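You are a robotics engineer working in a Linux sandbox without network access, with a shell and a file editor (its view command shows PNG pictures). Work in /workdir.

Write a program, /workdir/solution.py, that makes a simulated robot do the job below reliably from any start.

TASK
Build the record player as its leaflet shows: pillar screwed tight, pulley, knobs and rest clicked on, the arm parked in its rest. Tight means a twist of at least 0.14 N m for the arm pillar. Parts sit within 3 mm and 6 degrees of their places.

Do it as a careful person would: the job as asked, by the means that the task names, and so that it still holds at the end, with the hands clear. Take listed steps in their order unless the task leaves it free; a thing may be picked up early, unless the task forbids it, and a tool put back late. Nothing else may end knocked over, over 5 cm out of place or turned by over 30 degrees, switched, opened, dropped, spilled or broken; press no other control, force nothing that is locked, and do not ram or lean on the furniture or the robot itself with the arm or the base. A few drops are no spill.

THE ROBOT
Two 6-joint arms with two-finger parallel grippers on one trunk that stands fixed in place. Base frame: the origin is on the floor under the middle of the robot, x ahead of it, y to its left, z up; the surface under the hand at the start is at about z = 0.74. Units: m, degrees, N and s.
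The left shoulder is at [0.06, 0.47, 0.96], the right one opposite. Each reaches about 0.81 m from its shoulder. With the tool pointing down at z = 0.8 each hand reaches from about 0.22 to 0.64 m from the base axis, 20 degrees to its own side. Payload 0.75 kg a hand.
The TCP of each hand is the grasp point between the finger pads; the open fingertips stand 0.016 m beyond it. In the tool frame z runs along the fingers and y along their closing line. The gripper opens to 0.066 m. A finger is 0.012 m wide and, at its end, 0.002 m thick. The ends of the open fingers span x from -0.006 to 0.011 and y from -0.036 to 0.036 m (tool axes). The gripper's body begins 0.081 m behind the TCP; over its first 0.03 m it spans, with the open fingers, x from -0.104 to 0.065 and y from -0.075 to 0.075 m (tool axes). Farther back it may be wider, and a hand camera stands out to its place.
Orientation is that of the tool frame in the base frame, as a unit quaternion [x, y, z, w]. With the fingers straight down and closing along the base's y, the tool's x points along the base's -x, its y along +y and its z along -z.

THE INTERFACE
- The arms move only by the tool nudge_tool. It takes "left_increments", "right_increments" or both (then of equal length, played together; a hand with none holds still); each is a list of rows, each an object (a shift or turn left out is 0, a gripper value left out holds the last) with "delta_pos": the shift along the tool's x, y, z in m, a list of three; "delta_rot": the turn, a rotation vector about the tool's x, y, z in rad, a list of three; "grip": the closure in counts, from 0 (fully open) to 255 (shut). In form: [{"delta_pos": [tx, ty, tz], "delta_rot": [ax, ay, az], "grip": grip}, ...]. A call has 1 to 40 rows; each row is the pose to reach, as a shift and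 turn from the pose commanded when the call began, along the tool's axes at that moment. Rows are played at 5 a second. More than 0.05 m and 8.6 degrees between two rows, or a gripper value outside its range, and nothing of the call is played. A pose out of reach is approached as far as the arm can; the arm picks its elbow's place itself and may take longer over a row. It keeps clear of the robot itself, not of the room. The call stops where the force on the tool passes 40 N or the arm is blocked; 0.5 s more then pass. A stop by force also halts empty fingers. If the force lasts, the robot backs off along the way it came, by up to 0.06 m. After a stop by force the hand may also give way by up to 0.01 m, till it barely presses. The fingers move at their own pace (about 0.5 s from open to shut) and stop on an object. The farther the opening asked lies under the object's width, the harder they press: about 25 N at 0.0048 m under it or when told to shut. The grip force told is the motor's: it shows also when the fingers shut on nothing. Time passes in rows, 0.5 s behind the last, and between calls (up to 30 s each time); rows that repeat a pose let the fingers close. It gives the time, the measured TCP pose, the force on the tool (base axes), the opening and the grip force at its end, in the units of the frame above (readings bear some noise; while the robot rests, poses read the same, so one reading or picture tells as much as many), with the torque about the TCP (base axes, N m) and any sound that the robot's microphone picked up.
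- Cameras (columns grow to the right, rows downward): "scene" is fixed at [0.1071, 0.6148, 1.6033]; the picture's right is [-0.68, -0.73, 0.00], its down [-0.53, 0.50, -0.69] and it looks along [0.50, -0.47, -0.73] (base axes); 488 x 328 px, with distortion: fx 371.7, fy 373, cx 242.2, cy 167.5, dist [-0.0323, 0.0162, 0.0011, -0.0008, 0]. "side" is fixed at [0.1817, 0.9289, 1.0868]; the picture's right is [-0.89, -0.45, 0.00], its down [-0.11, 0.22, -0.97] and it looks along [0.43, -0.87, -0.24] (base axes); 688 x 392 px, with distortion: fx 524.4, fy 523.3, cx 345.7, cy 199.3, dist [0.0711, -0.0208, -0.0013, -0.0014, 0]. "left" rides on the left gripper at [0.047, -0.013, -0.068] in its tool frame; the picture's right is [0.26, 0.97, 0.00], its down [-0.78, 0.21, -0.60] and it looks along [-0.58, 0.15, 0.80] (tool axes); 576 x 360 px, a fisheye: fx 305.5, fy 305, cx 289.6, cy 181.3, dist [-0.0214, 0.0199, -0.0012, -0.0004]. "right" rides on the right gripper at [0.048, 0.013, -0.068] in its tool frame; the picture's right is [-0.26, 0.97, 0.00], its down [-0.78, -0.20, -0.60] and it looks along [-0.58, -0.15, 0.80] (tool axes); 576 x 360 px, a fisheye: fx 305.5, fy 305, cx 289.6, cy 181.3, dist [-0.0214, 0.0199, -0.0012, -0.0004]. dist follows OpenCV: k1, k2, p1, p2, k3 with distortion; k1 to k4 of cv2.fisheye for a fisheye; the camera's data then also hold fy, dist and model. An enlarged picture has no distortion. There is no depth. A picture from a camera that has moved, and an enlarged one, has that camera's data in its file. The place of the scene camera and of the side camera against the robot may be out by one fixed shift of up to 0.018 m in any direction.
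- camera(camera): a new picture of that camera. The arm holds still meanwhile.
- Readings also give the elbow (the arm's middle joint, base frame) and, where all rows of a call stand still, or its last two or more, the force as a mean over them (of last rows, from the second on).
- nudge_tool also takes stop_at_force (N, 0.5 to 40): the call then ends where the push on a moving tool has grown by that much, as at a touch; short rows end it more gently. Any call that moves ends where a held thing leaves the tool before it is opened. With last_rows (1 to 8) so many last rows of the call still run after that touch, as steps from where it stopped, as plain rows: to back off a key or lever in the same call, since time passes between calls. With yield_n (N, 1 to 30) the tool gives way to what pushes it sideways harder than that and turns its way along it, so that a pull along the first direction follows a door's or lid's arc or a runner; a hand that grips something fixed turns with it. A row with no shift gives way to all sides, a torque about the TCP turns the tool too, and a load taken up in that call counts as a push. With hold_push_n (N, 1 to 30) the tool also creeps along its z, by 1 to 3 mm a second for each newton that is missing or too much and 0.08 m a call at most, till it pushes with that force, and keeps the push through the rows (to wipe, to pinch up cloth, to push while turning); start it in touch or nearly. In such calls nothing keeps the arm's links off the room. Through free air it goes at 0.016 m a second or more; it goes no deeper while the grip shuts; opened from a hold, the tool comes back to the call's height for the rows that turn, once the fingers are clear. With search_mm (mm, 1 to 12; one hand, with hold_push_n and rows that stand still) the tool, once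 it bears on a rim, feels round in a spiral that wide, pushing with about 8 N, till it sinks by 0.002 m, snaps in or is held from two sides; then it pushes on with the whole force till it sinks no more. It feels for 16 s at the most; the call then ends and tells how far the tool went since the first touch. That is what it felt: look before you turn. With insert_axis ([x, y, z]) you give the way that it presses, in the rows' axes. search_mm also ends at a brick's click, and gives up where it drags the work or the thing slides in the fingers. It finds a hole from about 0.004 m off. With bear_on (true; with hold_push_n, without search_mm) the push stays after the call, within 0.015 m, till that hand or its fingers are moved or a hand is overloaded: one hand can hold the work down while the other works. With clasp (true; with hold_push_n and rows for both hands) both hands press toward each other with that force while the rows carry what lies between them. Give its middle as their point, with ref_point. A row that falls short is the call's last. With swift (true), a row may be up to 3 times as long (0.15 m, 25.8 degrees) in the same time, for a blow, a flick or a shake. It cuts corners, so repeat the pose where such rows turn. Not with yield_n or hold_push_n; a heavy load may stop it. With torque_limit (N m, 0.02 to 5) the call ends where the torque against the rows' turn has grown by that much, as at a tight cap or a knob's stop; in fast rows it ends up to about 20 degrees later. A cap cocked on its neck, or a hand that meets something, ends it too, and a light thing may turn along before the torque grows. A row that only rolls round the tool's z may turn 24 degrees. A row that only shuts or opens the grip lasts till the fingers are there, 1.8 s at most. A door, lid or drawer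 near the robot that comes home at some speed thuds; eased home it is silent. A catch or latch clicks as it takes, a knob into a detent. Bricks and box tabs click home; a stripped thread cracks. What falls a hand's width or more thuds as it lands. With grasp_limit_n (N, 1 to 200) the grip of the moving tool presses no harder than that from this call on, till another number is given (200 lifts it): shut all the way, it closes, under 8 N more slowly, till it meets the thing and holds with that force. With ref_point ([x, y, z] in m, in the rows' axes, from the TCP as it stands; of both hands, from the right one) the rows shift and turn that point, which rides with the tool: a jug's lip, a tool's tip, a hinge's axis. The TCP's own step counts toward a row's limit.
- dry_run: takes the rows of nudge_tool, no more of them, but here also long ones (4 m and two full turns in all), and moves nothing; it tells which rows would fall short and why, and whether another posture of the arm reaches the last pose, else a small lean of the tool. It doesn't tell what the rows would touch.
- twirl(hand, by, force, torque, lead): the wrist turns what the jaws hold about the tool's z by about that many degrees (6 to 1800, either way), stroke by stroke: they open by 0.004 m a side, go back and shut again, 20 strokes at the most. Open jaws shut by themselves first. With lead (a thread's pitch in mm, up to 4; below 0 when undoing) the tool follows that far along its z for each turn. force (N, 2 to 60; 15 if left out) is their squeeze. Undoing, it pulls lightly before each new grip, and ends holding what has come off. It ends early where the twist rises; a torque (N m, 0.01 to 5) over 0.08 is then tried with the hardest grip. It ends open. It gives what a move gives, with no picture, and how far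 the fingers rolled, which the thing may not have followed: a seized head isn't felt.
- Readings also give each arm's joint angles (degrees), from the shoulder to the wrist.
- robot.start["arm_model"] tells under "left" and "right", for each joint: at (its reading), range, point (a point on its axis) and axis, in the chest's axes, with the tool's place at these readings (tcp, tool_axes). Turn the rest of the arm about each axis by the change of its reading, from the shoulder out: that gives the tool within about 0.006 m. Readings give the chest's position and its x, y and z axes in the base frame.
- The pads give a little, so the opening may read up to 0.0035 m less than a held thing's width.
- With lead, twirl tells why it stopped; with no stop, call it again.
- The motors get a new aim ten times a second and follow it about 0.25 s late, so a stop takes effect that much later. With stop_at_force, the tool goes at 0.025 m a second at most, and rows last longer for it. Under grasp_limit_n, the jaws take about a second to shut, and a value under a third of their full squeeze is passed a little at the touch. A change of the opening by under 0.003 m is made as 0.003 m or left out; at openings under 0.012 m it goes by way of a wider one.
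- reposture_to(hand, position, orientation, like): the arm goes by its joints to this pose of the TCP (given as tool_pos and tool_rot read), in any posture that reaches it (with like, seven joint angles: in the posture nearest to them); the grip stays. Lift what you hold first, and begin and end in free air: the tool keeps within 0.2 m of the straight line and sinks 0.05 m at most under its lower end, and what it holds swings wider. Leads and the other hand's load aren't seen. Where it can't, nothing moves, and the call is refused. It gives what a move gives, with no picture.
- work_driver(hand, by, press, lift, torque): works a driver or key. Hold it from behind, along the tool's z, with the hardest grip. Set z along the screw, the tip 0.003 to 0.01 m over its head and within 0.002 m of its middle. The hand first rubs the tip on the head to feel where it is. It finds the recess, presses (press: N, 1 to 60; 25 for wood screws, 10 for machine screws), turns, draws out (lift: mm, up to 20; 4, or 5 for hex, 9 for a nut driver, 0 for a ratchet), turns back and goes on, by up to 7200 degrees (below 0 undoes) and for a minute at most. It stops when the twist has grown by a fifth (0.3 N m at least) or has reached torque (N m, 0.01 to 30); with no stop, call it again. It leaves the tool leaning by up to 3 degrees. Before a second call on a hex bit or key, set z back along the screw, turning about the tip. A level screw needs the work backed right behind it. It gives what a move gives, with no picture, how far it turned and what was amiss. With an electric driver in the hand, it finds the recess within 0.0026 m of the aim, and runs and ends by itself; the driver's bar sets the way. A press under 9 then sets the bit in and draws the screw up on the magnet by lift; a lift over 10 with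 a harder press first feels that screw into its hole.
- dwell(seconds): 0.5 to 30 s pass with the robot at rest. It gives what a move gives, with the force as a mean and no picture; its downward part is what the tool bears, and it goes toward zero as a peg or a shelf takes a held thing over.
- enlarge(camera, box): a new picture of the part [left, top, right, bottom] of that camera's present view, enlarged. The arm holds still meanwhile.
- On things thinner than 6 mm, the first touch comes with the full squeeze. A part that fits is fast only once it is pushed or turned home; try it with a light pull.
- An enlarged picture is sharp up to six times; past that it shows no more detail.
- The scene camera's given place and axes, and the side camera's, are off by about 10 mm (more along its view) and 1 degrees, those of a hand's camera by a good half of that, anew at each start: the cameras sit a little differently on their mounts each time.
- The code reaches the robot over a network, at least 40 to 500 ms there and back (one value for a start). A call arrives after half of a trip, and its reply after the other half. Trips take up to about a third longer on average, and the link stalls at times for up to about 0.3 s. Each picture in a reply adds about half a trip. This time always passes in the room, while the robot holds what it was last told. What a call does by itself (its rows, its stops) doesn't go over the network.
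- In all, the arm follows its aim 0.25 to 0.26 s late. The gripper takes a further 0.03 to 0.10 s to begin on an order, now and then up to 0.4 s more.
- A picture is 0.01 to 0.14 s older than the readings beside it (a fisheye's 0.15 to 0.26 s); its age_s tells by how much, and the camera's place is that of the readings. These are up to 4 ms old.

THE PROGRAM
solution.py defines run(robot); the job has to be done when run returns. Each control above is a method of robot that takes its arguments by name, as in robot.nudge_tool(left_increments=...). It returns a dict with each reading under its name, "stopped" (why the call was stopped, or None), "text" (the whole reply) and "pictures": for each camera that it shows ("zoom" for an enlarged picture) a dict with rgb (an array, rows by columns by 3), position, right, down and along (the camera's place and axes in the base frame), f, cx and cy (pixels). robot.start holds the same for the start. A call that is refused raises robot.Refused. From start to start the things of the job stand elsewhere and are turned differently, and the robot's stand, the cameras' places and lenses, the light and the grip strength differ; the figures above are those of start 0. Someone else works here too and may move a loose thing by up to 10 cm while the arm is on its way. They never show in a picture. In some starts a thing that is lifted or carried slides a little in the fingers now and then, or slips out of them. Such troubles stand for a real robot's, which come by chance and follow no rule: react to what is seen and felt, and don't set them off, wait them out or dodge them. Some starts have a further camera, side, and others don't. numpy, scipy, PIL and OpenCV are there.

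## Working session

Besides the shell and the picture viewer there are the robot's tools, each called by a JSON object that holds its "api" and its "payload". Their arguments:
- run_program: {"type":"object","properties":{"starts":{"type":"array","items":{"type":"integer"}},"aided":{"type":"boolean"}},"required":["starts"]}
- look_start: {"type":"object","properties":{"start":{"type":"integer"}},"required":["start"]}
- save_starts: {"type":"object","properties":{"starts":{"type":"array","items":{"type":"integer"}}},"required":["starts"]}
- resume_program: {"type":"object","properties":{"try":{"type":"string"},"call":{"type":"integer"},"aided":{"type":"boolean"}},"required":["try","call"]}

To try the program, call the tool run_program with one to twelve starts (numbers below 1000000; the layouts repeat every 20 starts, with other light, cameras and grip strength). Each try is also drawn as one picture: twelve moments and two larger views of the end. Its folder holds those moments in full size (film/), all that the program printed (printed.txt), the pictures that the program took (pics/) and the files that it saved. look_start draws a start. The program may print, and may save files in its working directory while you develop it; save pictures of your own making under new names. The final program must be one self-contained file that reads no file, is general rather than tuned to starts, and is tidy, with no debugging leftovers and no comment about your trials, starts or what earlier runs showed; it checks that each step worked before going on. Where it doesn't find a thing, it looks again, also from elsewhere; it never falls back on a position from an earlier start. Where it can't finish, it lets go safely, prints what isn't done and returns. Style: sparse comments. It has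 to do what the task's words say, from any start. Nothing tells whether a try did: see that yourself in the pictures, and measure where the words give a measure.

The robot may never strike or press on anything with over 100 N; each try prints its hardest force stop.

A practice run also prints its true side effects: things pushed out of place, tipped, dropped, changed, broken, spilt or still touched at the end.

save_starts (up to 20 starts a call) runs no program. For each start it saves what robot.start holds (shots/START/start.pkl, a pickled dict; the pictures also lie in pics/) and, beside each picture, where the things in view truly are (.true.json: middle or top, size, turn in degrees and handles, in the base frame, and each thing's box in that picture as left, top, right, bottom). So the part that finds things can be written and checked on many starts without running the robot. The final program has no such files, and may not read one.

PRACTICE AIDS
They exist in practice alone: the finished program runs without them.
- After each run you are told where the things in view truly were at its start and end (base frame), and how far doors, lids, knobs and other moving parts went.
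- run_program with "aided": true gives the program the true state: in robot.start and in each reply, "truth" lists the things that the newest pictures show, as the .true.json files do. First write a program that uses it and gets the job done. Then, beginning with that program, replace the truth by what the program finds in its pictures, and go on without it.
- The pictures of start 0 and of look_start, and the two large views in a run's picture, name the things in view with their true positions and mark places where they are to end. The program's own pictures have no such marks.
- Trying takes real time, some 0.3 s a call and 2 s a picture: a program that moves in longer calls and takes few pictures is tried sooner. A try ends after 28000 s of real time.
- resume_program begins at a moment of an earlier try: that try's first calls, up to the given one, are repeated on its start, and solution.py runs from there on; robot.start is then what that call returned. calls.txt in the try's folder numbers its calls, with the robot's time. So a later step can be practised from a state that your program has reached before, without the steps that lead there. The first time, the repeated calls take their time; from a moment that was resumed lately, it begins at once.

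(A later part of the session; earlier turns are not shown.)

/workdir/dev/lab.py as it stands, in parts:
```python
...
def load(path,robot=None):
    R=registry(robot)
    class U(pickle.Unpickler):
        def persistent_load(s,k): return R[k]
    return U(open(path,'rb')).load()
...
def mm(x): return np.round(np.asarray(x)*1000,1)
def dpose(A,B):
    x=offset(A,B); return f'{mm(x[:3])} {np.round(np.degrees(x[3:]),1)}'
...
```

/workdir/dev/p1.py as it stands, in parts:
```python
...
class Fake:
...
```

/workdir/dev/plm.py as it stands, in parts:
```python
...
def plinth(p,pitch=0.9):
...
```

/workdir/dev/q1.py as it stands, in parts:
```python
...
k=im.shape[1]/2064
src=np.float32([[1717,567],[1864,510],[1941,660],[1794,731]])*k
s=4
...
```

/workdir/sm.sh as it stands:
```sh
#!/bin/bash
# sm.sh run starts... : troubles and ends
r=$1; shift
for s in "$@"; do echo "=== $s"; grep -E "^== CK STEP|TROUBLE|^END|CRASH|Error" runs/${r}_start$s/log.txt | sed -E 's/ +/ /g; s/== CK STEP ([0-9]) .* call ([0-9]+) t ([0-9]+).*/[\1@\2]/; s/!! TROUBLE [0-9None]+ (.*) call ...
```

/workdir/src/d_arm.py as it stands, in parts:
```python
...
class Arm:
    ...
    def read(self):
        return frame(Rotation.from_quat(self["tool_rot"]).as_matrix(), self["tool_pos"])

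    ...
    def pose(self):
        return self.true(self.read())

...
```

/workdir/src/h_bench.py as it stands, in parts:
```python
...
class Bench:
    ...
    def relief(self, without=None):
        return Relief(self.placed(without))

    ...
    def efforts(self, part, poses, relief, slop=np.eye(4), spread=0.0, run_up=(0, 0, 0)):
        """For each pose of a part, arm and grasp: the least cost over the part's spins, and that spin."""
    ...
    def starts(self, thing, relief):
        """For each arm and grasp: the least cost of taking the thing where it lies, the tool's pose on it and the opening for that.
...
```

{"api": "run_program", "payload": {"starts": [81,82,84,86,87,88,89,91,92,93,98,99], "aided": true}}

```text
start 81: the program ran to its end; ended at 1438 s after 668 calls; force stops 0; side effects: none; picture: runs/024_start81/film.png
truly, at the start (base frame, m): player plinth middle [0.499, -0.08, 0.779], turned 177.0 degrees; idler wheel middle [0.42, 0.317, 0.755], turned 38.0 degrees; turntable platter middle [0.588, 0.239, 0.77], turned 1.0 degrees; tone arm middle [0.711, -0.241, 0.758], turned 71.0 degrees; balance weight middle [0.604, -0.416, 0.762], turned -89.0 degrees; pickup head middle [0.431, -0.348, 0.759], turned -112.0 degrees; motor pulley middle [0.478, 0.316, 0.757], turned -178.0 degrees; arm pillar middle [0.547, -0.366, 0.766], turned 118.0 degrees; arm rest middle [0.658, -0.141, 0.757], turned -170.0 degrees; control knob middle [0.415, 0.202, 0.758], turned 45.0 degrees; control knob middle [0.585, 0.359, 0.758], turned 31.0 degrees; green work board middle [0.566, -0.067, 0.754], turned -89.0 degrees
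truly, at the end (base frame, m): player plinth middle [0.42, -0.035, 0.777], turned -175.0 degrees; idler wheel middle [0.494, -0.075, 0.8], turned 75.0 degrees; turntable platter middle [0.459, -0.036, 0.814], turned -36.0 degrees; tone arm middle [0.711, -0.24, 0.758], turned 71.0 degrees; balance weight middle [0.603, -0.416, 0.762], turned -89.0 degrees; pickup head middle [0.43, -0.348, 0.759], turned -112.0 degrees; motor pulley middle [0.492, -0.049, 0.802], turned -163.0 degrees; arm pillar middle [0.344, -0.098, 0.805], turned 6.0 degrees; arm rest middle [0.337, -0.021, 0.811], turned 6.0 degrees; control knob middle [0.516, 0.05, 0.802], turned 36.0 degrees; control knob middle [0.382, 0.038, 0.798], turned -7.0 degrees
Trying again: stopped in row 4 (left hand): the held thing left the tool; the commanded pose is now the measured one
Trying again: the platter is no longer there
Trying again: there is no way to take the tone arm
Trying again: there is no way to take the tone arm
Trying again: there is no way to take the tone arm
Trying again: there is no way to take the tone arm
Trying again: there is no way to take the tone arm
Trying again: there is no way to take the tone arm
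Trying again: there is no way to take the tone arm
Trying again: there is no way to take the tone arm
Trying again: there is no way to take the tone arm
Not fitted: tone arm, balance weight, pickup head

start 82: the program did not end by itself; ended at 82 s after 28 calls; force stops 0; side effects: none; picture: runs/024_start82/film.png
truly, at the start (base frame, m): player plinth middle [0.571, -0.079, 0.779], turned -178.0 degrees; idler wheel middle [0.544, 0.146, 0.755], turned 113.0 degrees; turntable platter middle [0.631, 0.294, 0.77], turned -59.0 degrees; tone arm middle [0.68, -0.29, 0.759], turned 93.0 degrees; balance weight middle [0.615, -0.41, 0.762], turned -90.0 degrees; pickup head middle [0.557, -0.457, 0.759], turned -93.0 degrees; motor pulley middle [0.511, -0.199, 0.757], turned -170.0 degrees; arm pillar middle [0.38, -0.387, 0.752], turned 112.0 degrees; arm rest middle [0.436, -0.312, 0.757], turned -105.0 degrees; control knob middle [0.474, 0.264, 0.758], turned -73.0 degrees; control knob middle [0.395, 0.063, 0.751], turned -92.0 degrees; green work board middle [0.585, -0.06, 0.754], turned -90.0 degrees
truly, at the end (base frame, m): player plinth middle [0.571, -0.079, 0.779], turned -178.0 degrees; idler wheel middle [0.544, 0.146, 0.755], turned 113.0 degrees; turntable platter middle [0.631, 0.294, 0.77], turned -59.0 degrees; tone arm middle [0.68, -0.29, 0.759], turned 93.0 degrees; balance weight middle [0.615, -0.41, 0.762], turned -90.0 degrees; pickup head middle [0.557, -0.457, 0.759], turned -93.0 degrees; motor pulley middle [0.511, -0.199, 0.757], turned -170.0 degrees; arm pillar middle [0.38, -0.387, 0.752], turned 112.0 degrees; arm rest middle [0.436, -0.312, 0.757], turned -105.0 degrees; control knob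 middle [0.474, 0.264, 0.758], turned -73.0 degrees; control knob middle [0.395, 0.063, 0.751], turned -92.0 degrees; green work board middle [0.585, -0.06, 0.754], turned -90.0 degrees; record player kit leaflet middle [0.853, 0.22, 0.873], turned -90.0 degrees

start 84: the program ran to its end; ended at 1118 s after 556 calls; force stops 0; side effects: none; picture: runs/024_start84/film.png
truly, at the start (base frame, m): player plinth middle [0.567, -0.065, 0.779], turned -144.0 degrees; idler wheel middle [0.619, 0.359, 0.755], turned 7.0 degrees; turntable platter middle [0.64, 0.2, 0.77], turned -90.0 degrees; tone arm middle [0.641, -0.304, 0.758], turned 138.0 degrees; balance weight middle [0.615, -0.41, 0.762], turned -90.0 degrees; pickup head middle [0.433, -0.331, 0.759], turned 116.0 degrees; motor pulley middle [0.445, 0.203, 0.757], turned 45.0 degrees; arm pillar middle [0.493, -0.309, 0.766], turned -81.0 degrees; arm rest middle [0.41, -0.269, 0.754], turned 180.0 degrees; control knob middle [0.407, 0.305, 0.751], turned 92.0 degrees; control knob middle [0.441, 0.125, 0.758], turned -101.0 degrees; green work board middle [0.585, -0.06, 0.754], turned -90.0 degrees
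truly, at the end (base frame, m): player plinth middle [0.46, -0.1, 0.779], turned -115.0 degrees; idler wheel middle [0.533, -0.056, 0.8], turned -92.0 degrees; turntable platter middle [0.637, 0.198, 0.77], turned -90.0 degrees; tone arm middle [0.638, -0.305, 0.758], turned 62.0 degrees; balance weight middle [0.613, -0.411, 0.762], turned -90.0 degrees; pickup head middle [0.431, -0.333, 0.759], turned 116.0 degrees; motor pulley middle [0.51, -0.045, 0.802], turned 57.0 degrees; arm pillar middle [0.491, -0.311, 0.766], turned -81.0 degrees; arm rest middle [0.407, -0.271, 0.754], turned -180.0 degrees; control knob middle [0.378, -0.095, 0.803], turned 180.0 degrees; control knob middle [0.437, 0.027, 0.802], turned -111.0 degrees
Trying again: the knob is not home
Trying again: the knob is not home
Trying again: the knob is not home
Trying again: the knob is not home
Trying again: the knob is not home
Trying again: the knob is not home
Trying again: the knob is not home
Trying again: the knob is not home
Trying again: the knob is not home
Not fitted: knob, platter, pillar, arm rest, tone arm, balance weight, pickup head

start 86: the program ran to its end; ended at 798 s after 412 calls; force stops 0; side effects: none; picture: runs/024_start86/film.png
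truly, at the start (base frame, m): player plinth middle [0.411, 0.149, 0.777], turned -4.0 degrees; idler wheel middle [0.43, 0.543, 0.755], turned -5.0 degrees; turntable platter middle [0.59, 0.4, 0.77], turned -90.0 degrees; tone arm middle [0.693, 0.12, 0.756], turned 53.0 degrees; balance weight middle [0.565, -0.21, 0.762], turned -90.0 degrees; pickup head middle [0.476, -0.273, 0.759], turned 71.0 degrees; motor pulley middle [0.46, 0.438, 0.757], turned -145.0 degrees; arm pillar middle [0.59, -0.025, 0.766], turned 67.0 degrees; arm rest middle [0.631, -0.242, 0.757], turned -142.0 degrees; control knob middle [0.59, 0.565, 0.758], turned -125.0 degrees; control knob middle [0.36, 0.35, 0.751], turned 85.0 degrees; green work board middle [0.535, 0.14, 0.754], turned -90.0 degrees
truly, at the end (base frame, m): player plinth middle [0.411, 0.149, 0.777], turned -4.0 degrees; idler wheel middle [0.343, 0.2, 0.797], turned -67.0 degrees; turntable platter middle [0.59, 0.4, 0.77], turned -90.0 degrees; tone arm middle [0.693, 0.12, 0.756], turned 53.0 degrees; balance weight middle [0.565, -0.21, 0.762], turned -90.0 degrees; pickup head middle [0.476, -0.273, 0.759], turned 71.0 degrees; motor pulley middle [0.341, 0.174, 0.798], turned 154.0 degrees; arm pillar middle [0.59, -0.025, 0.766], turned 67.0 degrees; arm rest middle [0.631, -0.242, 0.757], turned -143.0 degrees; control knob middle [0.301, 0.08, 0.798], turned 110.0 degrees; control knob middle [0.36, 0.35, 0.751], turned 85.0 degrees; green work board middle [0.535, 0.14, 0.754], turned -90.0 degrees
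Trying again: the knob is not home
Trying again: the knob is not home
Trying again: the knob is not home
Trying again: the knob is not home
Trying again: the knob is not home
Trying again: the knob is not home
Trying again: the knob is not home
Trying again: the knob is not home
Trying again: the knob is not home
Not fitted: knob, knob, platter, pillar, arm rest, tone arm, balance weight, pickup head

start 87: the program ran to its end; ended at 585 s after 213 calls; force stops 0; side effects: none; picture: runs/024_start87/film.png
truly, at the start (base frame, m): player plinth middle [0.544, -0.012, 0.779], turned -164.0 degrees; idler wheel middle [0.394, 0.395, 0.755], turned -154.0 degrees; turntable platter middle [0.572, 0.234, 0.77], turned -73.0 degrees; tone arm middle [0.624, -0.284, 0.764], turned -98.0 degrees; balance weight middle [0.565, -0.36, 0.762], turned -90.0 degrees; pickup head middle [0.647, -0.386, 0.759], turned -83.0 degrees; motor pulley middle [0.362, 0.079, 0.746], turned -90.0 degrees; arm pillar middle [0.494, -0.305, 0.766], turned 123.0 degrees; arm rest middle [0.385, -0.278, 0.757], turned 96.0 degrees; control knob middle [0.418, 0.282, 0.758], turned 18.0 degrees; control knob middle [0.358, 0.182, 0.753], turned 16.0 degrees; green work board middle [0.535, -0.01, 0.754], turned -90.0 degrees
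truly, at the end (base frame, m): player plinth middle [0.488, -0.065, 0.779], turned 178.0 degrees; idler wheel middle [0.391, 0.392, 0.755], turned -154.0 degrees; turntable platter middle [0.568, 0.231, 0.77], turned -73.0 degrees; tone arm middle [0.618, -0.287, 0.764], turned -100.0 degrees; balance weight middle [0.56, -0.362, 0.762], turned -90.0 degrees; pickup head middle [0.641, -0.389, 0.759], turned -83.0 degrees; motor pulley middle [0.358, 0.079, 0.746], turned -90.0 degrees; arm pillar middle [0.489, -0.308, 0.766], turned 123.0 degrees; arm rest middle [0.38, -0.281, 0.757], turned 125.0 degrees; control knob middle [0.415, 0.279, 0.758], turned 17.0 degrees; control knob middle [0.356, 0.182, 0.753], turned 22.0 degrees
Trying again: there is no way to take the pulley
Trying again: there is no way to take the pulley
Trying again: there is no way to take the pulley
Trying again: there is no way to take the pulley
Trying again: there is no way to take the pulley
Trying again: there is no way to take the pulley
Trying again: there is no way to take the pulley
Trying again: there is no way to take the pulley
Trying again: there is no way to take the pulley
Not fitted: pulley, idler wheel, knob, knob, platter, pillar, arm rest, tone arm, balance weight, pickup head

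start 88: the program ran to its end; ended at 1532 s after 843 calls; force stops 0; side effects: none; picture: runs/024_start88/film.png
truly, at the start (base frame, m): player plinth middle [0.449, -0.05, 0.777], turned -2.0 degrees; idler wheel middle [0.42, 0.198, 0.755], turned -72.0 degrees; turntable platter middle [0.616, 0.251, 0.77], turned -37.0 degrees; tone arm middle [0.689, -0.2, 0.764], turned -27.0 degrees; balance weight middle [0.605, -0.337, 0.762], turned -90.0 degrees; pickup head middle [0.442, -0.326, 0.759], turned -126.0 degrees; motor pulley middle [0.581, 0.083, 0.757], turned 30.0 degrees; arm pillar middle [0.567, -0.343, 0.766], turned -86.0 degrees; arm rest middle [0.435, -0.289, 0.757], turned -130.0 degrees; control knob middle [0.436, 0.4, 0.758], turned 144.0 degrees; control knob middle [0.504, 0.437, 0.758], turned 5.0 degrees; green work board middle [0.577, 0.013, 0.754], turned -90.0 degrees
truly, at the end (base frame, m): player plinth middle [0.348, -0.008, 0.775], turned -3.0 degrees; idler wheel middle [0.277, 0.042, 0.792], turned -87.0 degrees; turntable platter middle [0.306, -0.001, 0.808], turned -84.0 degrees; tone arm middle [0.426, 0.004, 0.828], turned -2.0 degrees; balance weight middle [0.428, 0.064, 0.833], turned -2.0 degrees; pickup head middle [0.423, -0.077, 0.83], turned -2.0 degrees; motor pulley middle [0.276, 0.016, 0.794], turned -12.0 degrees; arm pillar middle [0.428, 0.043, 0.808], turned -36.0 degrees; arm rest middle [0.425, -0.034, 0.815], turned -2.0 degrees; control knob middle [0.238, -0.079, 0.792], turned 7.0 degrees; control knob middle [0.373, -0.086, 0.798], turned -88.0 degrees
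Trying again: the grasp has missed
stopped in row 6 (right hand): the arm was blocked; the commanded pose is now the measured one
The record player is built.

start 89: the program ran to its end; ended at 739 s after 409 calls; force stops 0; side effects: none; picture: runs/024_start89/film.png
truly, at the start (base frame, m): player plinth middle [0.433, 0.063, 0.778], turned -4.0 degrees; idler wheel middle [0.562, 0.489, 0.755], turned 79.0 degrees; turntable platter middle [0.605, 0.329, 0.77], turned -89.0 degrees; tone arm middle [0.456, -0.296, 0.76], turned 158.0 degrees; balance weight middle [0.588, -0.282, 0.762], turned -89.0 degrees; pickup head middle [0.453, -0.119, 0.759], turned 39.0 degrees; motor pulley middle [0.475, 0.409, 0.757], turned 82.0 degrees; arm pillar middle [0.684, -0.269, 0.766], turned 162.0 degrees; arm rest middle [0.654, -0.17, 0.757], turned 139.0 degrees; control knob middle [0.434, 0.455, 0.758], turned 116.0 degrees; control knob middle [0.486, 0.491, 0.758], turned 73.0 degrees; green work board middle [0.553, 0.068, 0.754], turned -89.0 degrees
truly, at the end (base frame, m): player plinth middle [0.432, 0.063, 0.778], turned -4.0 degrees; idler wheel middle [0.364, 0.114, 0.797], turned 30.0 degrees; turntable platter middle [0.605, 0.328, 0.77], turned -89.0 degrees; tone arm middle [0.456, -0.296, 0.76], turned 158.0 degrees; balance weight middle [0.588, -0.282, 0.762], turned -89.0 degrees; pickup head middle [0.453, -0.119, 0.759], turned 39.0 degrees; motor pulley middle [0.362, 0.088, 0.799], turned 17.0 degrees; arm pillar middle [0.684, -0.269, 0.766], turned 162.0 degrees; arm rest middle [0.654, -0.17, 0.757], turned 141.0 degrees; control knob middle [0.322, -0.006, 0.798], turned 40.0 degrees; control knob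 middle [0.486, 0.491, 0.758], turned 73.0 degrees
Trying again: the knob is not home
Trying again: the knob is not home
Trying again: the knob is not home
Trying again: the knob is not home
Trying again: the knob is not home
Trying again: the knob is not home
Trying again: the knob is not home
Trying again: the knob is not home
Trying again: the knob is not home
Not fitted: knob, knob, platter, pillar, arm rest, tone arm, balance weight, pickup head

start 91: the program ran to its end; ended at 1731 s after 881 calls; force stops 0; side effects: none; picture: runs/024_start91/film.png
truly, at the start (base frame, m): player plinth middle [0.5, 0.09, 0.779], turned -90.0 degrees; idler wheel middle [0.364, 0.178, 0.753], turned 74.0 degrees; turntable platter middle [0.577, 0.392, 0.77], turned -40.0 degrees; tone arm middle [0.404, -0.148, 0.758], turned 155.0 degrees; balance weight middle [0.565, -0.26, 0.762], turned -90.0 degrees; pickup head middle [0.667, -0.079, 0.759], turned 36.0 degrees; motor pulley middle [0.631, 0.177, 0.757], turned 29.0 degrees; arm pillar middle [0.651, 0.129, 0.766], turned 83.0 degrees; arm rest middle [0.378, -0.029, 0.757], turned -176.0 degrees; control knob middle [0.442, 0.349, 0.758], turned 118.0 degrees; control knob middle [0.391, 0.293, 0.758], turned 139.0 degrees; green work board middle [0.535, 0.09, 0.754], turned -90.0 degrees
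truly, at the end (base frame, m): player plinth middle [0.424, 0.165, 0.779], turned -115.0 degrees; idler wheel middle [0.496, 0.21, 0.8], turned 110.0 degrees; turntable platter middle [0.446, 0.199, 0.815], turned -66.0 degrees; tone arm middle [0.405, 0.086, 0.828], turned -115.0 degrees; balance weight middle [0.459, 0.061, 0.834], turned -115.0 degrees; pickup head middle [0.331, 0.12, 0.831], turned -114.0 degrees; motor pulley middle [0.473, 0.221, 0.802], turned -32.0 degrees; arm pillar middle [0.44, 0.07, 0.809], turned -128.0 degrees; arm rest middle [0.371, 0.102, 0.816], turned 63.0 degrees; control knob middle [0.343, 0.17, 0.802], turned 77.0 degrees; control knob middle [0.399, 0.292, 0.802], turned 33.0 degrees
Trying again: the knob is no longer there
Trying again: the pillar is no longer there
The record player is built.

start 92: the program ran to its end; ended at 1758 s after 895 calls; force stops 0; side effects: none; picture: runs/024_start92/film.png
truly, at the start (base frame, m): player plinth middle [0.672, -0.128, 0.777], turned -5.0 degrees; idler wheel middle [0.415, 0.375, 0.753], turned 46.0 degrees; turntable platter middle [0.623, 0.193, 0.77], turned -96.0 degrees; tone arm middle [0.603, -0.298, 0.76], turned 73.0 degrees; balance weight middle [0.539, -0.412, 0.762], turned -96.0 degrees; pickup head middle [0.413, -0.283, 0.759], turned 64.0 degrees; motor pulley middle [0.521, 0.336, 0.757], turned 74.0 degrees; arm pillar middle [0.637, -0.407, 0.766], turned -28.0 degrees; arm rest middle [0.581, -0.46, 0.757], turned -41.0 degrees; control knob middle [0.435, 0.173, 0.758], turned -101.0 degrees; control knob middle [0.443, 0.299, 0.758], turned 179.0 degrees; green work board middle [0.543, -0.061, 0.754], turned -96.0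 degrees
truly, at the end (base frame, m): player plinth middle [0.395, -0.123, 0.777], turned 1.0 degrees; idler wheel middle [0.323, -0.078, 0.797], turned 131.0 degrees; turntable platter middle [0.355, -0.119, 0.812], turned -126.0 degrees; tone arm middle [0.474, -0.106, 0.828], turned 1.0 degrees; balance weight middle [0.472, -0.045, 0.833], turned 1.0 degrees; pickup head middle [0.476, -0.187, 0.831], turned 3.0 degrees; motor pulley middle [0.323, -0.104, 0.798], turned 54.0 degrees; arm pillar middle [0.473, -0.067, 0.809], turned -130.0 degrees; arm rest middle [0.475, -0.144, 0.816], turned 1.0 degrees; control knob middle [0.291, -0.201, 0.797], turned -162.0 degrees; control knob middle [0.426, -0.199, 0.801], turned 89.0 degrees
Trying again: the plinth does not follow
Trying again: the plinth does not follow
Trying again: the plinth does not follow
Trying again: the plinth does not follow
The record player is built.

start 93: the program did not end by itself; ended at 78 s after 28 calls; force stops 0; side effects: none; picture: runs/024_start93/film.png
truly, at the start (base frame, m): player plinth middle [0.566, -0.003, 0.779], turned 176.0 degrees; idler wheel middle [0.46, 0.317, 0.755], turned 37.0 degrees; turntable platter middle [0.64, 0.25, 0.77], turned -90.0 degrees; tone arm middle [0.714, -0.265, 0.76], turned -114.0 degrees; balance weight middle [0.615, -0.36, 0.762], turned -90.0 degrees; pickup head middle [0.513, -0.245, 0.759], turned 71.0 degrees; motor pulley middle [0.547, 0.402, 0.757], turned -143.0 degrees; arm pillar middle [0.57, -0.249, 0.766], turned 31.0 degrees; arm rest middle [0.442, -0.251, 0.757], turned -134.0 degrees; control knob middle [0.424, 0.146, 0.758], turned -52.0 degrees; control knob middle [0.491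, 0.431, 0.753], turned -162.0 degrees; green work board middle [0.585, -0.01, 0.754], turned -90.0 degrees
truly, at the end (base frame, m): player plinth middle [0.566, -0.003, 0.779], turned 176.0 degrees; idler wheel middle [0.46, 0.317, 0.755], turned 37.0 degrees; turntable platter middle [0.64, 0.25, 0.77], turned -90.0 degrees; tone arm middle [0.714, -0.265, 0.76], turned -114.0 degrees; balance weight middle [0.615, -0.36, 0.762], turned -90.0 degrees; pickup head middle [0.513, -0.245, 0.759], turned 71.0 degrees; motor pulley middle [0.547, 0.402, 0.757], turned -143.0 degrees; arm pillar middle [0.57, -0.249, 0.766], turned 31.0 degrees; arm rest middle [0.442, -0.251, 0.757], turned -134.0 degrees; control knob middle [0.424, 0.146, 0.758], turned -52.0 degrees; control knob middle [0.491, 0.431, 0.753], turned -162.0 degrees; green work board middle [0.585, -0.01, 0.754], turned -90.0 degrees

start 98: the program ran to its end; ended at 1026 s after 496 calls; force stops 0; side effects: none; picture: runs/024_start98/film.png
truly, at the start (base frame, m): player plinth middle [0.505, -0.055, 0.779], turned -91.0 degrees; idler wheel middle [0.389, 0.418, 0.755], turned -159.0 degrees; turntable platter middle [0.586, 0.252, 0.77], turned -90.0 degrees; tone arm middle [0.508, -0.301, 0.76], turned 166.0 degrees; balance weight middle [0.561, -0.358, 0.762], turned -90.0 degrees; pickup head middle [0.524, -0.463, 0.756], turned -1.0 degrees; motor pulley middle [0.373, -0.077, 0.757], turned 96.0 degrees; arm pillar middle [0.371, 0.055, 0.766], turned -170.0 degrees; arm rest middle [0.561, -0.458, 0.747], turned -96.0 degrees; control knob middle [0.386, 0.187, 0.758], turned 147.0 degrees; control knob middle [0.435, 0.141, 0.758], turned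 -104.0 degrees; green work board middle [0.531, -0.008, 0.754], turned -90.0 degrees
truly, at the end (base frame, m): player plinth middle [0.458, -0.056, 0.779], turned -88.0 degrees; idler wheel middle [0.502, 0.016, 0.8], turned -128.0 degrees; turntable platter middle [0.461, -0.017, 0.815], turned -118.0 degrees; tone arm middle [0.492, -0.296, 0.758], turned -118.0 degrees; balance weight middle [0.558, -0.358, 0.762], turned -90.0 degrees; pickup head middle [0.524, -0.463, 0.756], turned -1.0 degrees; motor pulley middle [0.476, 0.015, 0.802], turned 113.0 degrees; arm pillar middle [0.5, -0.353, 0.766], turned 176.0 degrees; arm rest middle [0.561, -0.458, 0.747], turned -96.0 degrees; control knob middle [0.383, -0.089, 0.802], turned 77.0 degrees; control knob middle [0.378, 0.046, 0.802], turned -117.0 degrees
Trying again: the pillar is no longer there
Trying again: the pillar is no longer there
Trying again: there is no way to take the pillar
Trying again: there is no way to take the pillar
Trying again: what the hand was to take is not there
Trying again: what the hand was to take is not there
Trying again: what the hand was to take is not there
Trying again: the pillar is no longer there
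Trying again: there is no way to take the pillar
Not fitted: pillar, arm rest, tone arm, balance weight, pickup head

start 99: the program ran to its end; ended at 1552 s after 828 calls; force stops 0; side effects: none; picture: runs/024_start99/film.png
truly, at the start (base frame, m): player plinth middle [0.454, -0.078, 0.778], turned -178.0 degrees; idler wheel middle [0.585, 0.381, 0.755], turned -152.0 degrees; turntable platter middle [0.59, 0.25, 0.77], turned -90.0 degrees; tone arm middle [0.676, -0.38, 0.756], turned 130.0 degrees; balance weight middle [0.565, -0.36, 0.762], turned -90.0 degrees; pickup head middle [0.468, -0.242, 0.759], turned -87.0 degrees; motor pulley middle [0.376, 0.17, 0.757], turned -108.0 degrees; arm pillar middle [0.323, -0.23, 0.752], turned 106.0 degrees; arm rest middle [0.51, -0.235, 0.757], turned 86.0 degrees; control knob middle [0.454, 0.408, 0.758], turned -70.0 degrees; control knob middle [0.421, 0.291, 0.758], turned 59.0 degrees; green work board middle [0.535, -0.01, 0.754], turned -90.0 degrees
truly, at the end (base frame, m): player plinth middle [0.425, -0.037, 0.778], turned -168.0 degrees; idler wheel middle [0.504, -0.068, 0.801], turned 113.0 degrees; turntable platter middle [0.464, -0.033, 0.814], turned -139.0 degrees; tone arm middle [0.349, -0.069, 0.825], turned -168.0 degrees; balance weight middle [0.362, -0.128, 0.83], turned -168.0 degrees; pickup head middle [0.332, 0.01, 0.827], turned -168.0 degrees; motor pulley middle [0.499, -0.042, 0.802], turned 165.0 degrees; arm pillar middle [0.358, -0.107, 0.806], turned -86.0 degrees; arm rest middle [0.342, -0.032, 0.812], turned 12.0 degrees; control knob middle [0.38, 0.031, 0.799], turned -118.0 degrees; control knob middle [0.512, 0.059, 0.802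], turned 12.0 degrees
Trying again: the pulley is not home
Trying again: the pulley is not home
The record player is built.
```

```bash
cd /workdir; ./sm.sh 024 81 82 84 86 87 88 89 91 92 93 98 99
```

```text
=== 81
[0@109] [1@160] [2@204] [3@248] !stopped in row 4 (left hand): the held thing left the tool; the commanded pose is now the measured one @266 (ensure); !the platter is no longer there @274 (locate); [4@329] [5@415] [6@515] !there is no way to take the tone arm @519 (plan); !there is no way to take the tone arm @533 (plan); !there is no way to take the tone arm @547 (plan); !there is no way to take the tone arm @561 (plan); !there is no way to take the tone arm @593 (plan); !there is no way to take the tone arm @607 (plan); !there is no way to take the tone arm @621 (plan); !there is no way to take the tone arm @653 (plan); !there is no way to take the tone arm @667 (plan); END ['tone arm', 'balance weight', 'pickup head'] t 1437.7 cpu 232.434219613 
=== 82

=== 84
[0@129] [1@212] [2@257] !the knob is not home @333 (fit); !the knob is not home @357 (fit); !the knob is not home @380 (fit); !the knob is not home @404 (fit); !the knob is not home @445 (fit); !the knob is not home @469 (fit); !the knob is not home @491 (fit); !the knob is not home @532 (fit); !the knob is not home @555 (fit); END ['knob', 'platter', 'pillar', 'arm rest', 'tone arm', 'balance weight', 'pickup head'] t 1118.3 cpu 188.026404911 
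=== 86
[0@89] [1@137] !the knob is not home @187 (fit); !the knob is not home @211 (fit); !the knob is not home @235 (fit); !the knob is not home @259 (fit); !the knob is not home @300 (fit); !the knob is not home @323 (fit); !the knob is not home @346 (fit); !the knob is not home @387 (fit); !the knob is not home @411 (fit); END ['knob', 'knob', 'platter', 'pillar', 'arm rest', 'tone arm', 'balance weight', 'pickup head'] t 798.2 cpu 138.703861425 
=== 87
!there is no way to take the pulley @84 (plan); !there is no way to take the pulley @90 (plan); !there is no way to take the pulley @96 (plan); !there is no way to take the pulley @102 (plan); !there is no way to take the pulley @148 (plan); !there is no way to take the pulley @154 (plan); !there is no way to take the pulley @160 (plan); !there is no way to take the pulley @206 (plan); !there is no way to take the pulley @212 (plan); END ['pulley', 'idler wheel', 'knob', 'knob', 'platter', 'pillar', 'arm rest', 'tone arm', 'balance weight', 'pickup head'] t 584. 
=== 88
[0@117] [1@164] [2@207] [3@249] [4@298] !the grasp has missed @571 (clench); [5@607] [6@682] [7@731] [8@781] [9@829] END [] t 1532.3 cpu 151.452060616 
=== 89
[0@87] [1@135] !the knob is not home @186 (fit); !the knob is not home @209 (fit); !the knob is not home @232 (fit); !the knob is not home @255 (fit); !the knob is not home @295 (fit); !the knob is not home @319 (fit); !the knob is not home @343 (fit); !the knob is not home @384 (fit); !the knob is not home @408 (fit); END ['knob', 'knob', 'platter', 'pillar', 'arm rest', 'tone arm', 'balance weight', 'pickup head'] t 738.7 cpu 154.114416155 
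=== 91
[0@106] [1@160] !the knob is no longer there @164 (locate); [2@229] [3@275] [4@333] !the pillar is no longer there @365 (locate); [5@494] [6@641] [7@735] [8@789] [9@868] END [] t 1730.9 cpu 192.20912773 
=== 92
!the plinth does not follow @77 (bring_near); !the plinth does not follow @96 (bring_near); !the plinth does not follow @116 (bring_near); !the plinth does not follow @138 (bring_near); [0@253] [1@301] [2@379] [3@460] [4@509] [5@617] [6@721] [7@767] [8@835] [9@882] END [] t 1757.5 cpu 202.339939984 
=== 93

=== 98
[0@92] [1@160] [2@203] [3@249] [4@297] !the pillar is no longer there @322 (locate); !the pillar is no longer there @381 (locate); !there is no way to take the pillar @391 (plan); !there is no way to take the pillar @397 (plan); !what the hand was to take is not there @425 (seize); !what the hand was to take is not there @433 (seize); !what the hand was to take is not there @441 (seize); !the pillar is no longer there @466 (locate); !there is no way to take the pillar @495 (plan); END ['pillar', 'arm rest', 'tone arm', 'balance weight', 'pickup head'] t 1026.0 cpu 198.077090774 
=== 99
!the pulley is not home @130 (fit); !the pulley is not home @160 (fit); [0@181] [1@260] [2@319] [3@364] [4@413] [5@557] [6@657] [7@704] [8@759] [9@815] END [] t 1552.0 cpu 182.339214264 
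```

```bash
cd /workdir; dmesg 2>/dev/null | tail -3; cat runs/024_start82/printed.txt | tail -3; f() { sed -E 's/ +/ /g; s/\[ /[/g; s/ \]/]/g; s/ T \[[^]]*\]//' | cut -c1-150; }; for s in 86 84; do echo == $s; awk '/^plan knob/{p=1; b=""} p{b=b"\n"$0} /TROUBLE/{n++} n==2{print b; exit}' runs/024_start$s/log.txt | grep -vE "^     feed|^plinth|CK|^held" | f; done
```

```text
== 86

plan knob left goal cost 0.0 0.0 0.0 w22/30 tilt 0 1
pregrasp met 0.94 [-0.1 0.1 -0.1] [0.2 -0.2 -0.] 33
at grasp True [-0.8 -0.3 -0.1] [0.3 -0.5 0.1]
aim met 0.82 [0.4 -0.1 -0.8] [0.5 -0.1 -0.8] [0. -0. -0.] [37, 38]
 fed left 5.3 side [0.4 0. 0.] ang 0.2 F [-0.6 -0.2 0.6] w 0.021 171
 push 2 left 2.5 side [0.4 0.1 0.] ang 0.3 F [1.2 -1.5 1.7] w 0.021 172
 push 2 left 2.2 side [0.4 0.1 0.] ang 0.3 F [-0.6 1. 5.2] w 0.021 173
 push 4 left 2.1 side [0.2 0.4 0.] ang 0.3 F [-1.5 1.6 7.5] w 0.0209 174
 push 6 left 1.3 side [0.5 0.5 0.] ang 0.2 F [0.3 -1. 10.] w 0.0209 175
 push 9 left 0.7 side [0.7 0.3 0.] ang 0.2 F [0.2 -0.6 9.5] w 0.0209 176
 push 13 left -2.3 side [3.2 0.1 0.1] ang 0.5 F [-1.3 -2.6 9.] w 0.0209 177
 push 13 left -3.4 side [3.2 -0. 0.1] ang 0.5 F [-0.4 -1.8 10.1] w 0.0209 178
locate knob 0.85 [-1.4 -0.3 2.] [-0.7 -0.4 152.5] [39, 40]
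SEAT knob short 1.4 beside 0.2 0.1 deg [0.2 -0. 1.4]
!! TROUBLE 2 the knob is not home call 187 rc/k_fit.py", line 209, in fit
find plinth met 0.83 [0.7 0.5 0.7] [-0.1 0.1 -0.] 42
pregrasp met 0.94 [0. -0.3 1.3] [-0.3 -0.2 0.] 43
at grasp True [0.4 -0.8 0.7] [0.1 0.1 -0.1]
 push 6 left -0.5 side [1. -0.4 0.] ang 0.2 F [-1.5 0.7 7.7] w 0.0 201
 push 13 left -3.0 side [2.8 -0.4 0.1] ang 0.4 F [-0.9 -0.7 9.] w 0.0 202
 push 13 left -5.1 side [4.4 -0.7 0.1] ang 0.7 F [-1.1 -0.8 8.7] w 0.0 203
locate knob 0.85 [-0.1 0.2 0.1] [0.2 0.2 0.] [44, 45]
SEAT knob short 1.4 beside 0.2 0.1 deg [-0.2 -0. 1.4]
!! TROUBLE 2 the knob is not home call 211 rc/k_fit.py", line 209, in fit
== 84

plan knob left goal cost 1.0 1.7 0.0 w22/30 tilt 52 37
pregrasp met 0.95 [-0.4 0.2 0.2] [0.3 -0.2 0.] 57
at grasp True [0.7 0.2 0.8] [0. 0.1 -0.]
aim met 0.86 [-0.4 0.6 -1.] [-0.4 -0.6 -1.] [0. -0. 0.] [61, 62]
 fed left 5.3 side [2.4 0.8 -0.] ang 0.1 F [-2.3 2.9 4.9] w 0.0204 heard: snap 318
 push 2 left 5.2 side [2.3 1. -0.] ang 0.1 F [-1.9 4.6 7.4] w 0.0204 319
 push 4 left 5.2 side [2.3 1. -0.] ang 0.1 F [-3.6 5.3 9.8] w 0.0204 320
 push 6 left -2.7 side [2.5 -1.1 -0.] ang 0.6 F [0.8 -0.7 2.8] w 0.0204 321
 push 6 left -2.9 side [2.5 -1. -0.] ang 0.6 F [-1.6 2.3 5.8] w 0.0204 322
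 push 9 left -2.9 side [2.4 -0.3 -0.] ang 0.3 F [-0.6 1.8 9.4] w 0.0204 323
 push 13 left -5.5 side [4.2 -0.5 -0.] ang 0.6 F [-0.8 0.5 14.8] w 0.0204 324
locate knob 0.86 [-1.4 0.6 3.9] [0.4 -0.2 0.] [63, 64]
SEAT knob short 1.3 beside 0.9 0.2 deg [-0.3 -0.9 1.3]
!! TROUBLE 3 the knob is not home call 333 rc/k_fit.py", line 209, in fit
find plinth met 0.77 [0.5 -0.1 -1.1] [-0.4 -0.4 -0.2] 66
pregrasp met 0.93 [1.3 -1.3 2.3] [-0.5 0.3 0.] 67
at grasp True [0.5 2.2 -0.1] [-0.3 -0. 0.2]
 push 6 left -1.2 side [2.2 2.5 -0.] ang 0.4 F [-0.9 -0.3 4.1] w 0.0 347
 push 6 left -1.9 side [2.4 2.4 -0.] ang 0.4 F [-2.6 -0.9 6.2] w 0.0 348
 push 13 left -3.2 side [3. 3.1 -0.] ang 0.5 F [-2.5 -1.6 12.7] w 0.0 349
locate knob 0.88 [0.8 1.1 0.2] [0.2 -0.2 0.] [68, 69]
SEAT knob short 1.3 beside 0.1 0.0 deg [0. -0.1 1.3]
!! TROUBLE 3 the knob is not home call 357 rc/k_fit.py", line 209, in fit
```

```bash
cd /workdir; cat dev/p1.py | head -30; cat dev/top.py; cat > dev/q2.py <<'E'
exec(open('/workdir/dev/p1.py').read().split("if __name__")[0])
L=print
for run,n,part in (('024_start81',519,TONE_ARM),('024_start87',84,PULLEY),('024_start98',391,PILLAR)):
    b=load(f'runs/{run}/ck_{n}.pkl',Fake()); t=[t for t in b.things if t.part is part][0]; R=b.relief(t)
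    print(run,mm(t.pose[:3,3]),mm(t.middle),np.round(t.pose[:3,:3],2).tolist(),[round(norm((t.pose[:3,3]-a.shoulder)[:2]),3) for a in b.arms],'plinth',dpose(np.eye(4),b.plinth),'board',mm(b.board[:3,3]))
    s=b.starts(t,R)[0]; print('start',np.isfinite(s).sum(1),s.min(1))
    c=b.efforts(part,(b.plinth@part.seats[0])[None],R)[0]; print('goal',np.isfinite(c[0]).sum(1))
    for k in np.argsort(s.min(0))[:5]: print('  ',k,s[:,k],mm(part.grasps[k][:3,3]),part.grasps[k][:3,2].round(2),part.grasps[k][:3,1].round(2))
E
python dev/q2.py
```

```text
exec(open('/workdir/dev/lab.py').read())
NAMES={'motor pulley':PULLEY,'idler wheel':IDLER,'control knob':KNOB,'turntable platter':PLATTER,'arm pillar':PILLAR,'arm rest':REST,'tone arm':TONE_ARM,'balance weight':WEIGHT,'pickup head':HEAD}
class Fake:
    def __init__(s): s.start=pickle.load(open('/workdir/shots/0/start.pkl','rb'))
def seed(b,n):
    b.things=[]; b.board=None
    for t in layout(n):
        if t['name']=='player plinth': b.plinth=frame(turn(EZ,t['yaw']),(*t['centre'][:2],PLATE))
        if t['name']=='green work board': b.board=frame(turn(EZ,t['yaw']),(*t['centre'][:2],BOARD_TOP))
        if t['name'] in NAMES:
            p=NAMES[t['name']]; R=turn(EZ,t['yaw'])@turn(EY if p is TONE_ARM and t['tilt']>45 else EX,t['tilt'])
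            b.things.append(Thing(p,frame(R,t['centre']-R@p.middle)))
    if b.board is None: b.board=frame(turn(EZ,-90),(*([t for t in b.things if t.part is WEIGHT][0].middle[:2]+(-0.03,0.35)),BOARD_TOP))
def bench():
    r=Fake(); R=dict(r.start); return Bench([Arm(r,k,R) for k in('left','right')])
if __name__=='__main__':
    b=bench(); print([(p.name,len(p.grasps)) for p in PARTS]); out=[]
    def L(*a): out.append(' '.join(map(str,a[2:])))
    for n in map(int,sys.argv[1:]):
        seed(b,n); print('---',n)
        for part,seat in STEPS:
            t=[t for t in b.things if t.part is part and t.seat is None][0]; out.clear(); t0=time.process_time()
            try:
                for i in range(5):
                    m=b.plan(t,b.host(part)@seat); t.pose=m.end
                    if m.final: break
            except Trouble as e: out.append(str(e))
            t.pose=b.host(part)@seat; t.seat=inv(b.plinth)@t.pose; print(part.name,'%.0fs'%(time.process_time()-t0),' | '.join(out))
exec(open('/workdir/dev/dv.py').read())
from collections import defaultdict
def layout(i):
    seen={}
    for f in glob.glob(f'/workdir/shots/{i}/pics/*.true.json'):
        for t in json.load(open(f))['things']: seen[(t['name'],tuple(t['centre']))]=t
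    return list(seen.values())
if __name__=='__main__':
    ims=[]
    for i in range(20):
        im=np.full((250,520,3),255,np.uint8)
        px=lambda p:(int(260-p[1]*400),int(250-(p[0]-0.22)*400))
        for t in sorted(layout(i),key=lambda t:-t['size'][0]*t['size'][1]):
            c=np.array(t['centre']); n=t['name']; R=turn(EZ,t['yaw'])[:2,:2]; s=np.array(t['size'][:2])/2
            col={'green work board':(150,220,150),'player plinth':(200,170,120),'turntable platter':(120,120,120),'idler wheel':(255,0,0),'control knob':(220,180,0),'motor pulley':(255,120,0),'arm pillar':(0,0,0),'arm rest':(0,0,200),'tone arm':(0,170,200),'balance weight':(160,0,160),'pickup head':(255,0,120)}.get(n,(200,200,255))
            if n in('turntable platter','idler wheel','control knob','motor pulley','arm pillar'): cv2.circle(im,px(c),int(s.max()*400),col,-1)
            else:
                cv2.fillPoly(im,[np.array([px(c[:2]+R@(s*k)) for k in((1,1),(1,-1),(-1,-1),(-1,1))])],col)
                if n=='player plinth':
                    cv2.line(im,px(c[:2]+R@(s*(1,-1))),px(c[:2]+R@(s*(-1,-1))),(0,0,0),2); cv2.circle(im,px(c[:2]+R@(0.0803,0.055)),3,(0,0,0),-1)
        cv2.putText(im,str(i),(3,18),0,0.6,(0,0,0),2); ims.append(im)
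    sheet(ims,4,0.85)
024_start81 [ 697.  -274.3  762.8] [ 713.  -237.8  759.3] [[0.03, -0.32, 0.95], [0.08, -0.94, -0.32], [1.0, 0.09, -0.01]] [np.float64(0.98), np.float64(0.666)] plinth [420.7 -31.6 790.6] [   1.9    0.  -173.7] board [566.7 -63.7 749.7]
start [0 0] [inf inf]
goal [ 50 127]
   0 [inf inf] [ 0.  -3.6 22. ] [ 0.  0. -1.] [1. 0. 0.]
   1 [inf inf] [ 0.  -5.1 21.4] [ 0.    0.13 -0.99] [1. 0. 0.]
   2 [inf inf] [ 0.  -6.6 20.7] [ 0.    0.26 -0.97] [1. 0. 0.]
   3 [inf inf] [ 0.  -7.9 19.7] [ 0.    0.38 -0.92] [1. 0. 0.]
   4 [inf inf] [ 0.  -9.1 18.6] [ 0.    0.5  -0.87] [1. 0. 0.]
024_start87 [347.1  83.6 747.3] [354.1  83.5 747.2] [[0.01, 0.02, 1.0], [1.0, -0.0, -0.01], [-0.0, 1.0, -0.02]] [np.float64(0.481), np.float64(0.624)] plinth [485.7 -59.2 791.1] [  0.7  -0.6 177.4] board [532.2  -4.4 749. ]
start [20  0] [0.684   inf]
goal [ 2 28]
   60 [0.684   inf] [  0.  -12.   11.6] [ 0.  1. -0.] [-1. -0. -0.]
   36 [0.684   inf] [ 0.  12.  11.6] [ 0. -1.  0.] [1. 0. 0.]
   61 [0.694   inf] [  0.  -12.4  10. ] [0.   0.99 0.13] [-1. -0. -0.]
   35 [0.694   inf] [ 0.  12.4 10. ] [ 0.   -0.99  0.13] [1. 0. 0.]
   62 [0.84  inf] [  0.  -12.5   8.4] [0.   0.97 0.26] [-1. -0. -0.]
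024_start98 [ 492.8 -354.5  777.6] [ 492.8 -354.5  761.6] [[1.0, -0.0, -0.0], [-0.0, -1.0, -0.0], [-0.0, 0.0, -1.0]] [np.float64(0.931), np.float64(0.448)] plinth [450.3 -58.1 792.1] [ -0.3   0.1 -88.1] board [523.9  -9.3 748.9]
start [0 0] [inf inf]
goal [ 0 66]
   0 [inf inf] [ 0.  0. 35.] [ 0.  0. -1.] [1. 0. 0.]
   1 [inf inf] [ 0.  -1.3 34.9] [ 0.    0.13 -0.99] [1. 0. 0.]
   2 [inf inf] [ 0.  -2.6 34.7] [ 0.    0.26 -0.97] [1. 0. 0.]
   3 [inf inf] [ 0.  -3.8 34.2] [ 0.    0.38 -0.92] [1. 0. 0.]
   4 [inf inf] [ 0.  -5.  33.7] [ 0.    0.5  -0.87] [1. 0. 0.]
```

```bash
cd /workdir; f() { sed -E 's/ +/ /g; s/\[ /[/g; s/ \]/]/g; s/np.float32//g' | cut -c1-150; }; grep -E "pillar|^PULL|^black" runs/024_start98/log.txt | f | head -40
```

```text
black [('llar', (0.74), 1), ('rest', (0.73), 1), ('llar', (0.59), 1), ('rest', (0.59), 2), ('rest', (0.57), 1), ('llar', (0.56), 1), ('llar', (0.54), 
 found pillar [308.2 602.8 752.4] tilt 99 0.74 9
PULL 1 gain 7.4 [-39.8 5. 1.] right [-43. 12.4] 8 deg [] 
PULL 5 gain 3.5 [80.3 55. 0.] right [-11.7 -5.2] -4 deg [] 
locate pillar 0.58 [-48.1 -73.8 10.3] [-43.6 25.8 9.] [65, 66]
!! TROUBLE 5 the pillar is no longer there call 322 _eyes.py", line 210, in locate
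black [('llar', (0.56), 1)]
black [('llar', (0.56), 1), ('llar', (0.51), 1), ('llar', (0.47), 1), ('llar', (0.46), 1)]
black [('llar', (0.59), 1), ('llar', (0.56), 1), ('llar', (0.41), 2)]
 found pillar [316. 66.9 762.5] tilt 37 0.59 68
locate pillar 0.78 [-3.9 6.9 -0.8] [59.5 31.8 11.] [69, 70]
plan pillar right stage [0.486 -0.33 0.764] z98 cost 0.5 0.1 7.5 w22/30 tilt 7 8
locate pillar 0.68 [-0.5 -0.5 1.6] [-0.1 0.1 -2.1] [71, 72]
plan pillar right stage [0.486 -0.33 0.764] z98 cost 0.2 0.1 7.5 w22/30 tilt 8 8
locate pillar 0.61 [-4. 26.4 33.] [117. -46.8 54.3] [76, 77]
!! TROUBLE 5 the pillar is no longer there call 381 _eyes.py", line 210, in locate
black [('llar', (0.78), 1), ('llar', (0.65), 2)]
 found pillar [493.9 -356. 757.] tilt 179 0.78 79
locate pillar 0.78 [-1. -1.3 -4.6] [0.4 -0.3 -0.] [80, 81]
!! TROUBLE 5 there is no way to take the pillar call 391 h_bench.py", line 152, in plan
locate pillar 0.79 [-0. -0.1 0.1] [-0.1 -0.1 0.] [83, 84]
!! TROUBLE 5 there is no way to take the pillar call 397 h_bench.py", line 152, in plan
black [('llar', (0.74), 1), ('rest', (0.74), 1), ('llar', (0.66), 2), ('llar', (0.6), 2), ('rest', (0.58), 2), ('rest', (0.54), 2), ('rest', (0.48), 2
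 found pillar [492.1 -354.6 774.2] tilt 35 0.66 90
locate pillar 0.63 [5.2 -5.7 5.3] [-10.1 -36.8 -66.5] [92, 93]
plan pillar right goal cost 0.1 0.0 0.0 w22/30 tilt 22 0
locate pillar 0.64 [-1. -0. -0.4] [-0.5 3.4 -0.] [96, 97]
plan pillar right goal cost 0.1 0.0 0.0 w22/30 tilt 22 0
locate pillar 0.64 [-0.1 -0.5 0.4] [-1.1 0.7 0.] [100, 101]
plan pillar right goal cost 0.1 0.0 0.0 w22/30 tilt 21 0
black [('llar', (0.76), 1), ('rest', (0.73), 1), ('llar', (0.62), 2), ('rest', (0.56), 2), ('rest', (0.54), 2), ('rest', (0.46), 2), ('llar', (0.46), 
 found pillar [307.8 603.1 752.5] tilt 99 0.76 108
locate pillar 0.62 [-49.6 -45.4 16.1] [17.7 83.8 -31.2] [110, 111]
!! TROUBLE 5 the pillar is no longer there call 466 _eyes.py", line 210, in locate
black [('llar', (0.56), 1)]
black [('llar', (0.56), 1)]
black [('llar', (0.68), 1), ('llar', (0.56), 1), ('llar', (0.41), 2)]
 found pillar [496.1 -356.1 770.3] tilt 37 0.68 113
locate pillar 0.79 [-0.9 1.6 23.8] [92.9 118.9 -37.6] [114, 115]
!! TROUBLE 5 there is no way to take the pillar call 495 h_bench.py", line 152, in plan
```

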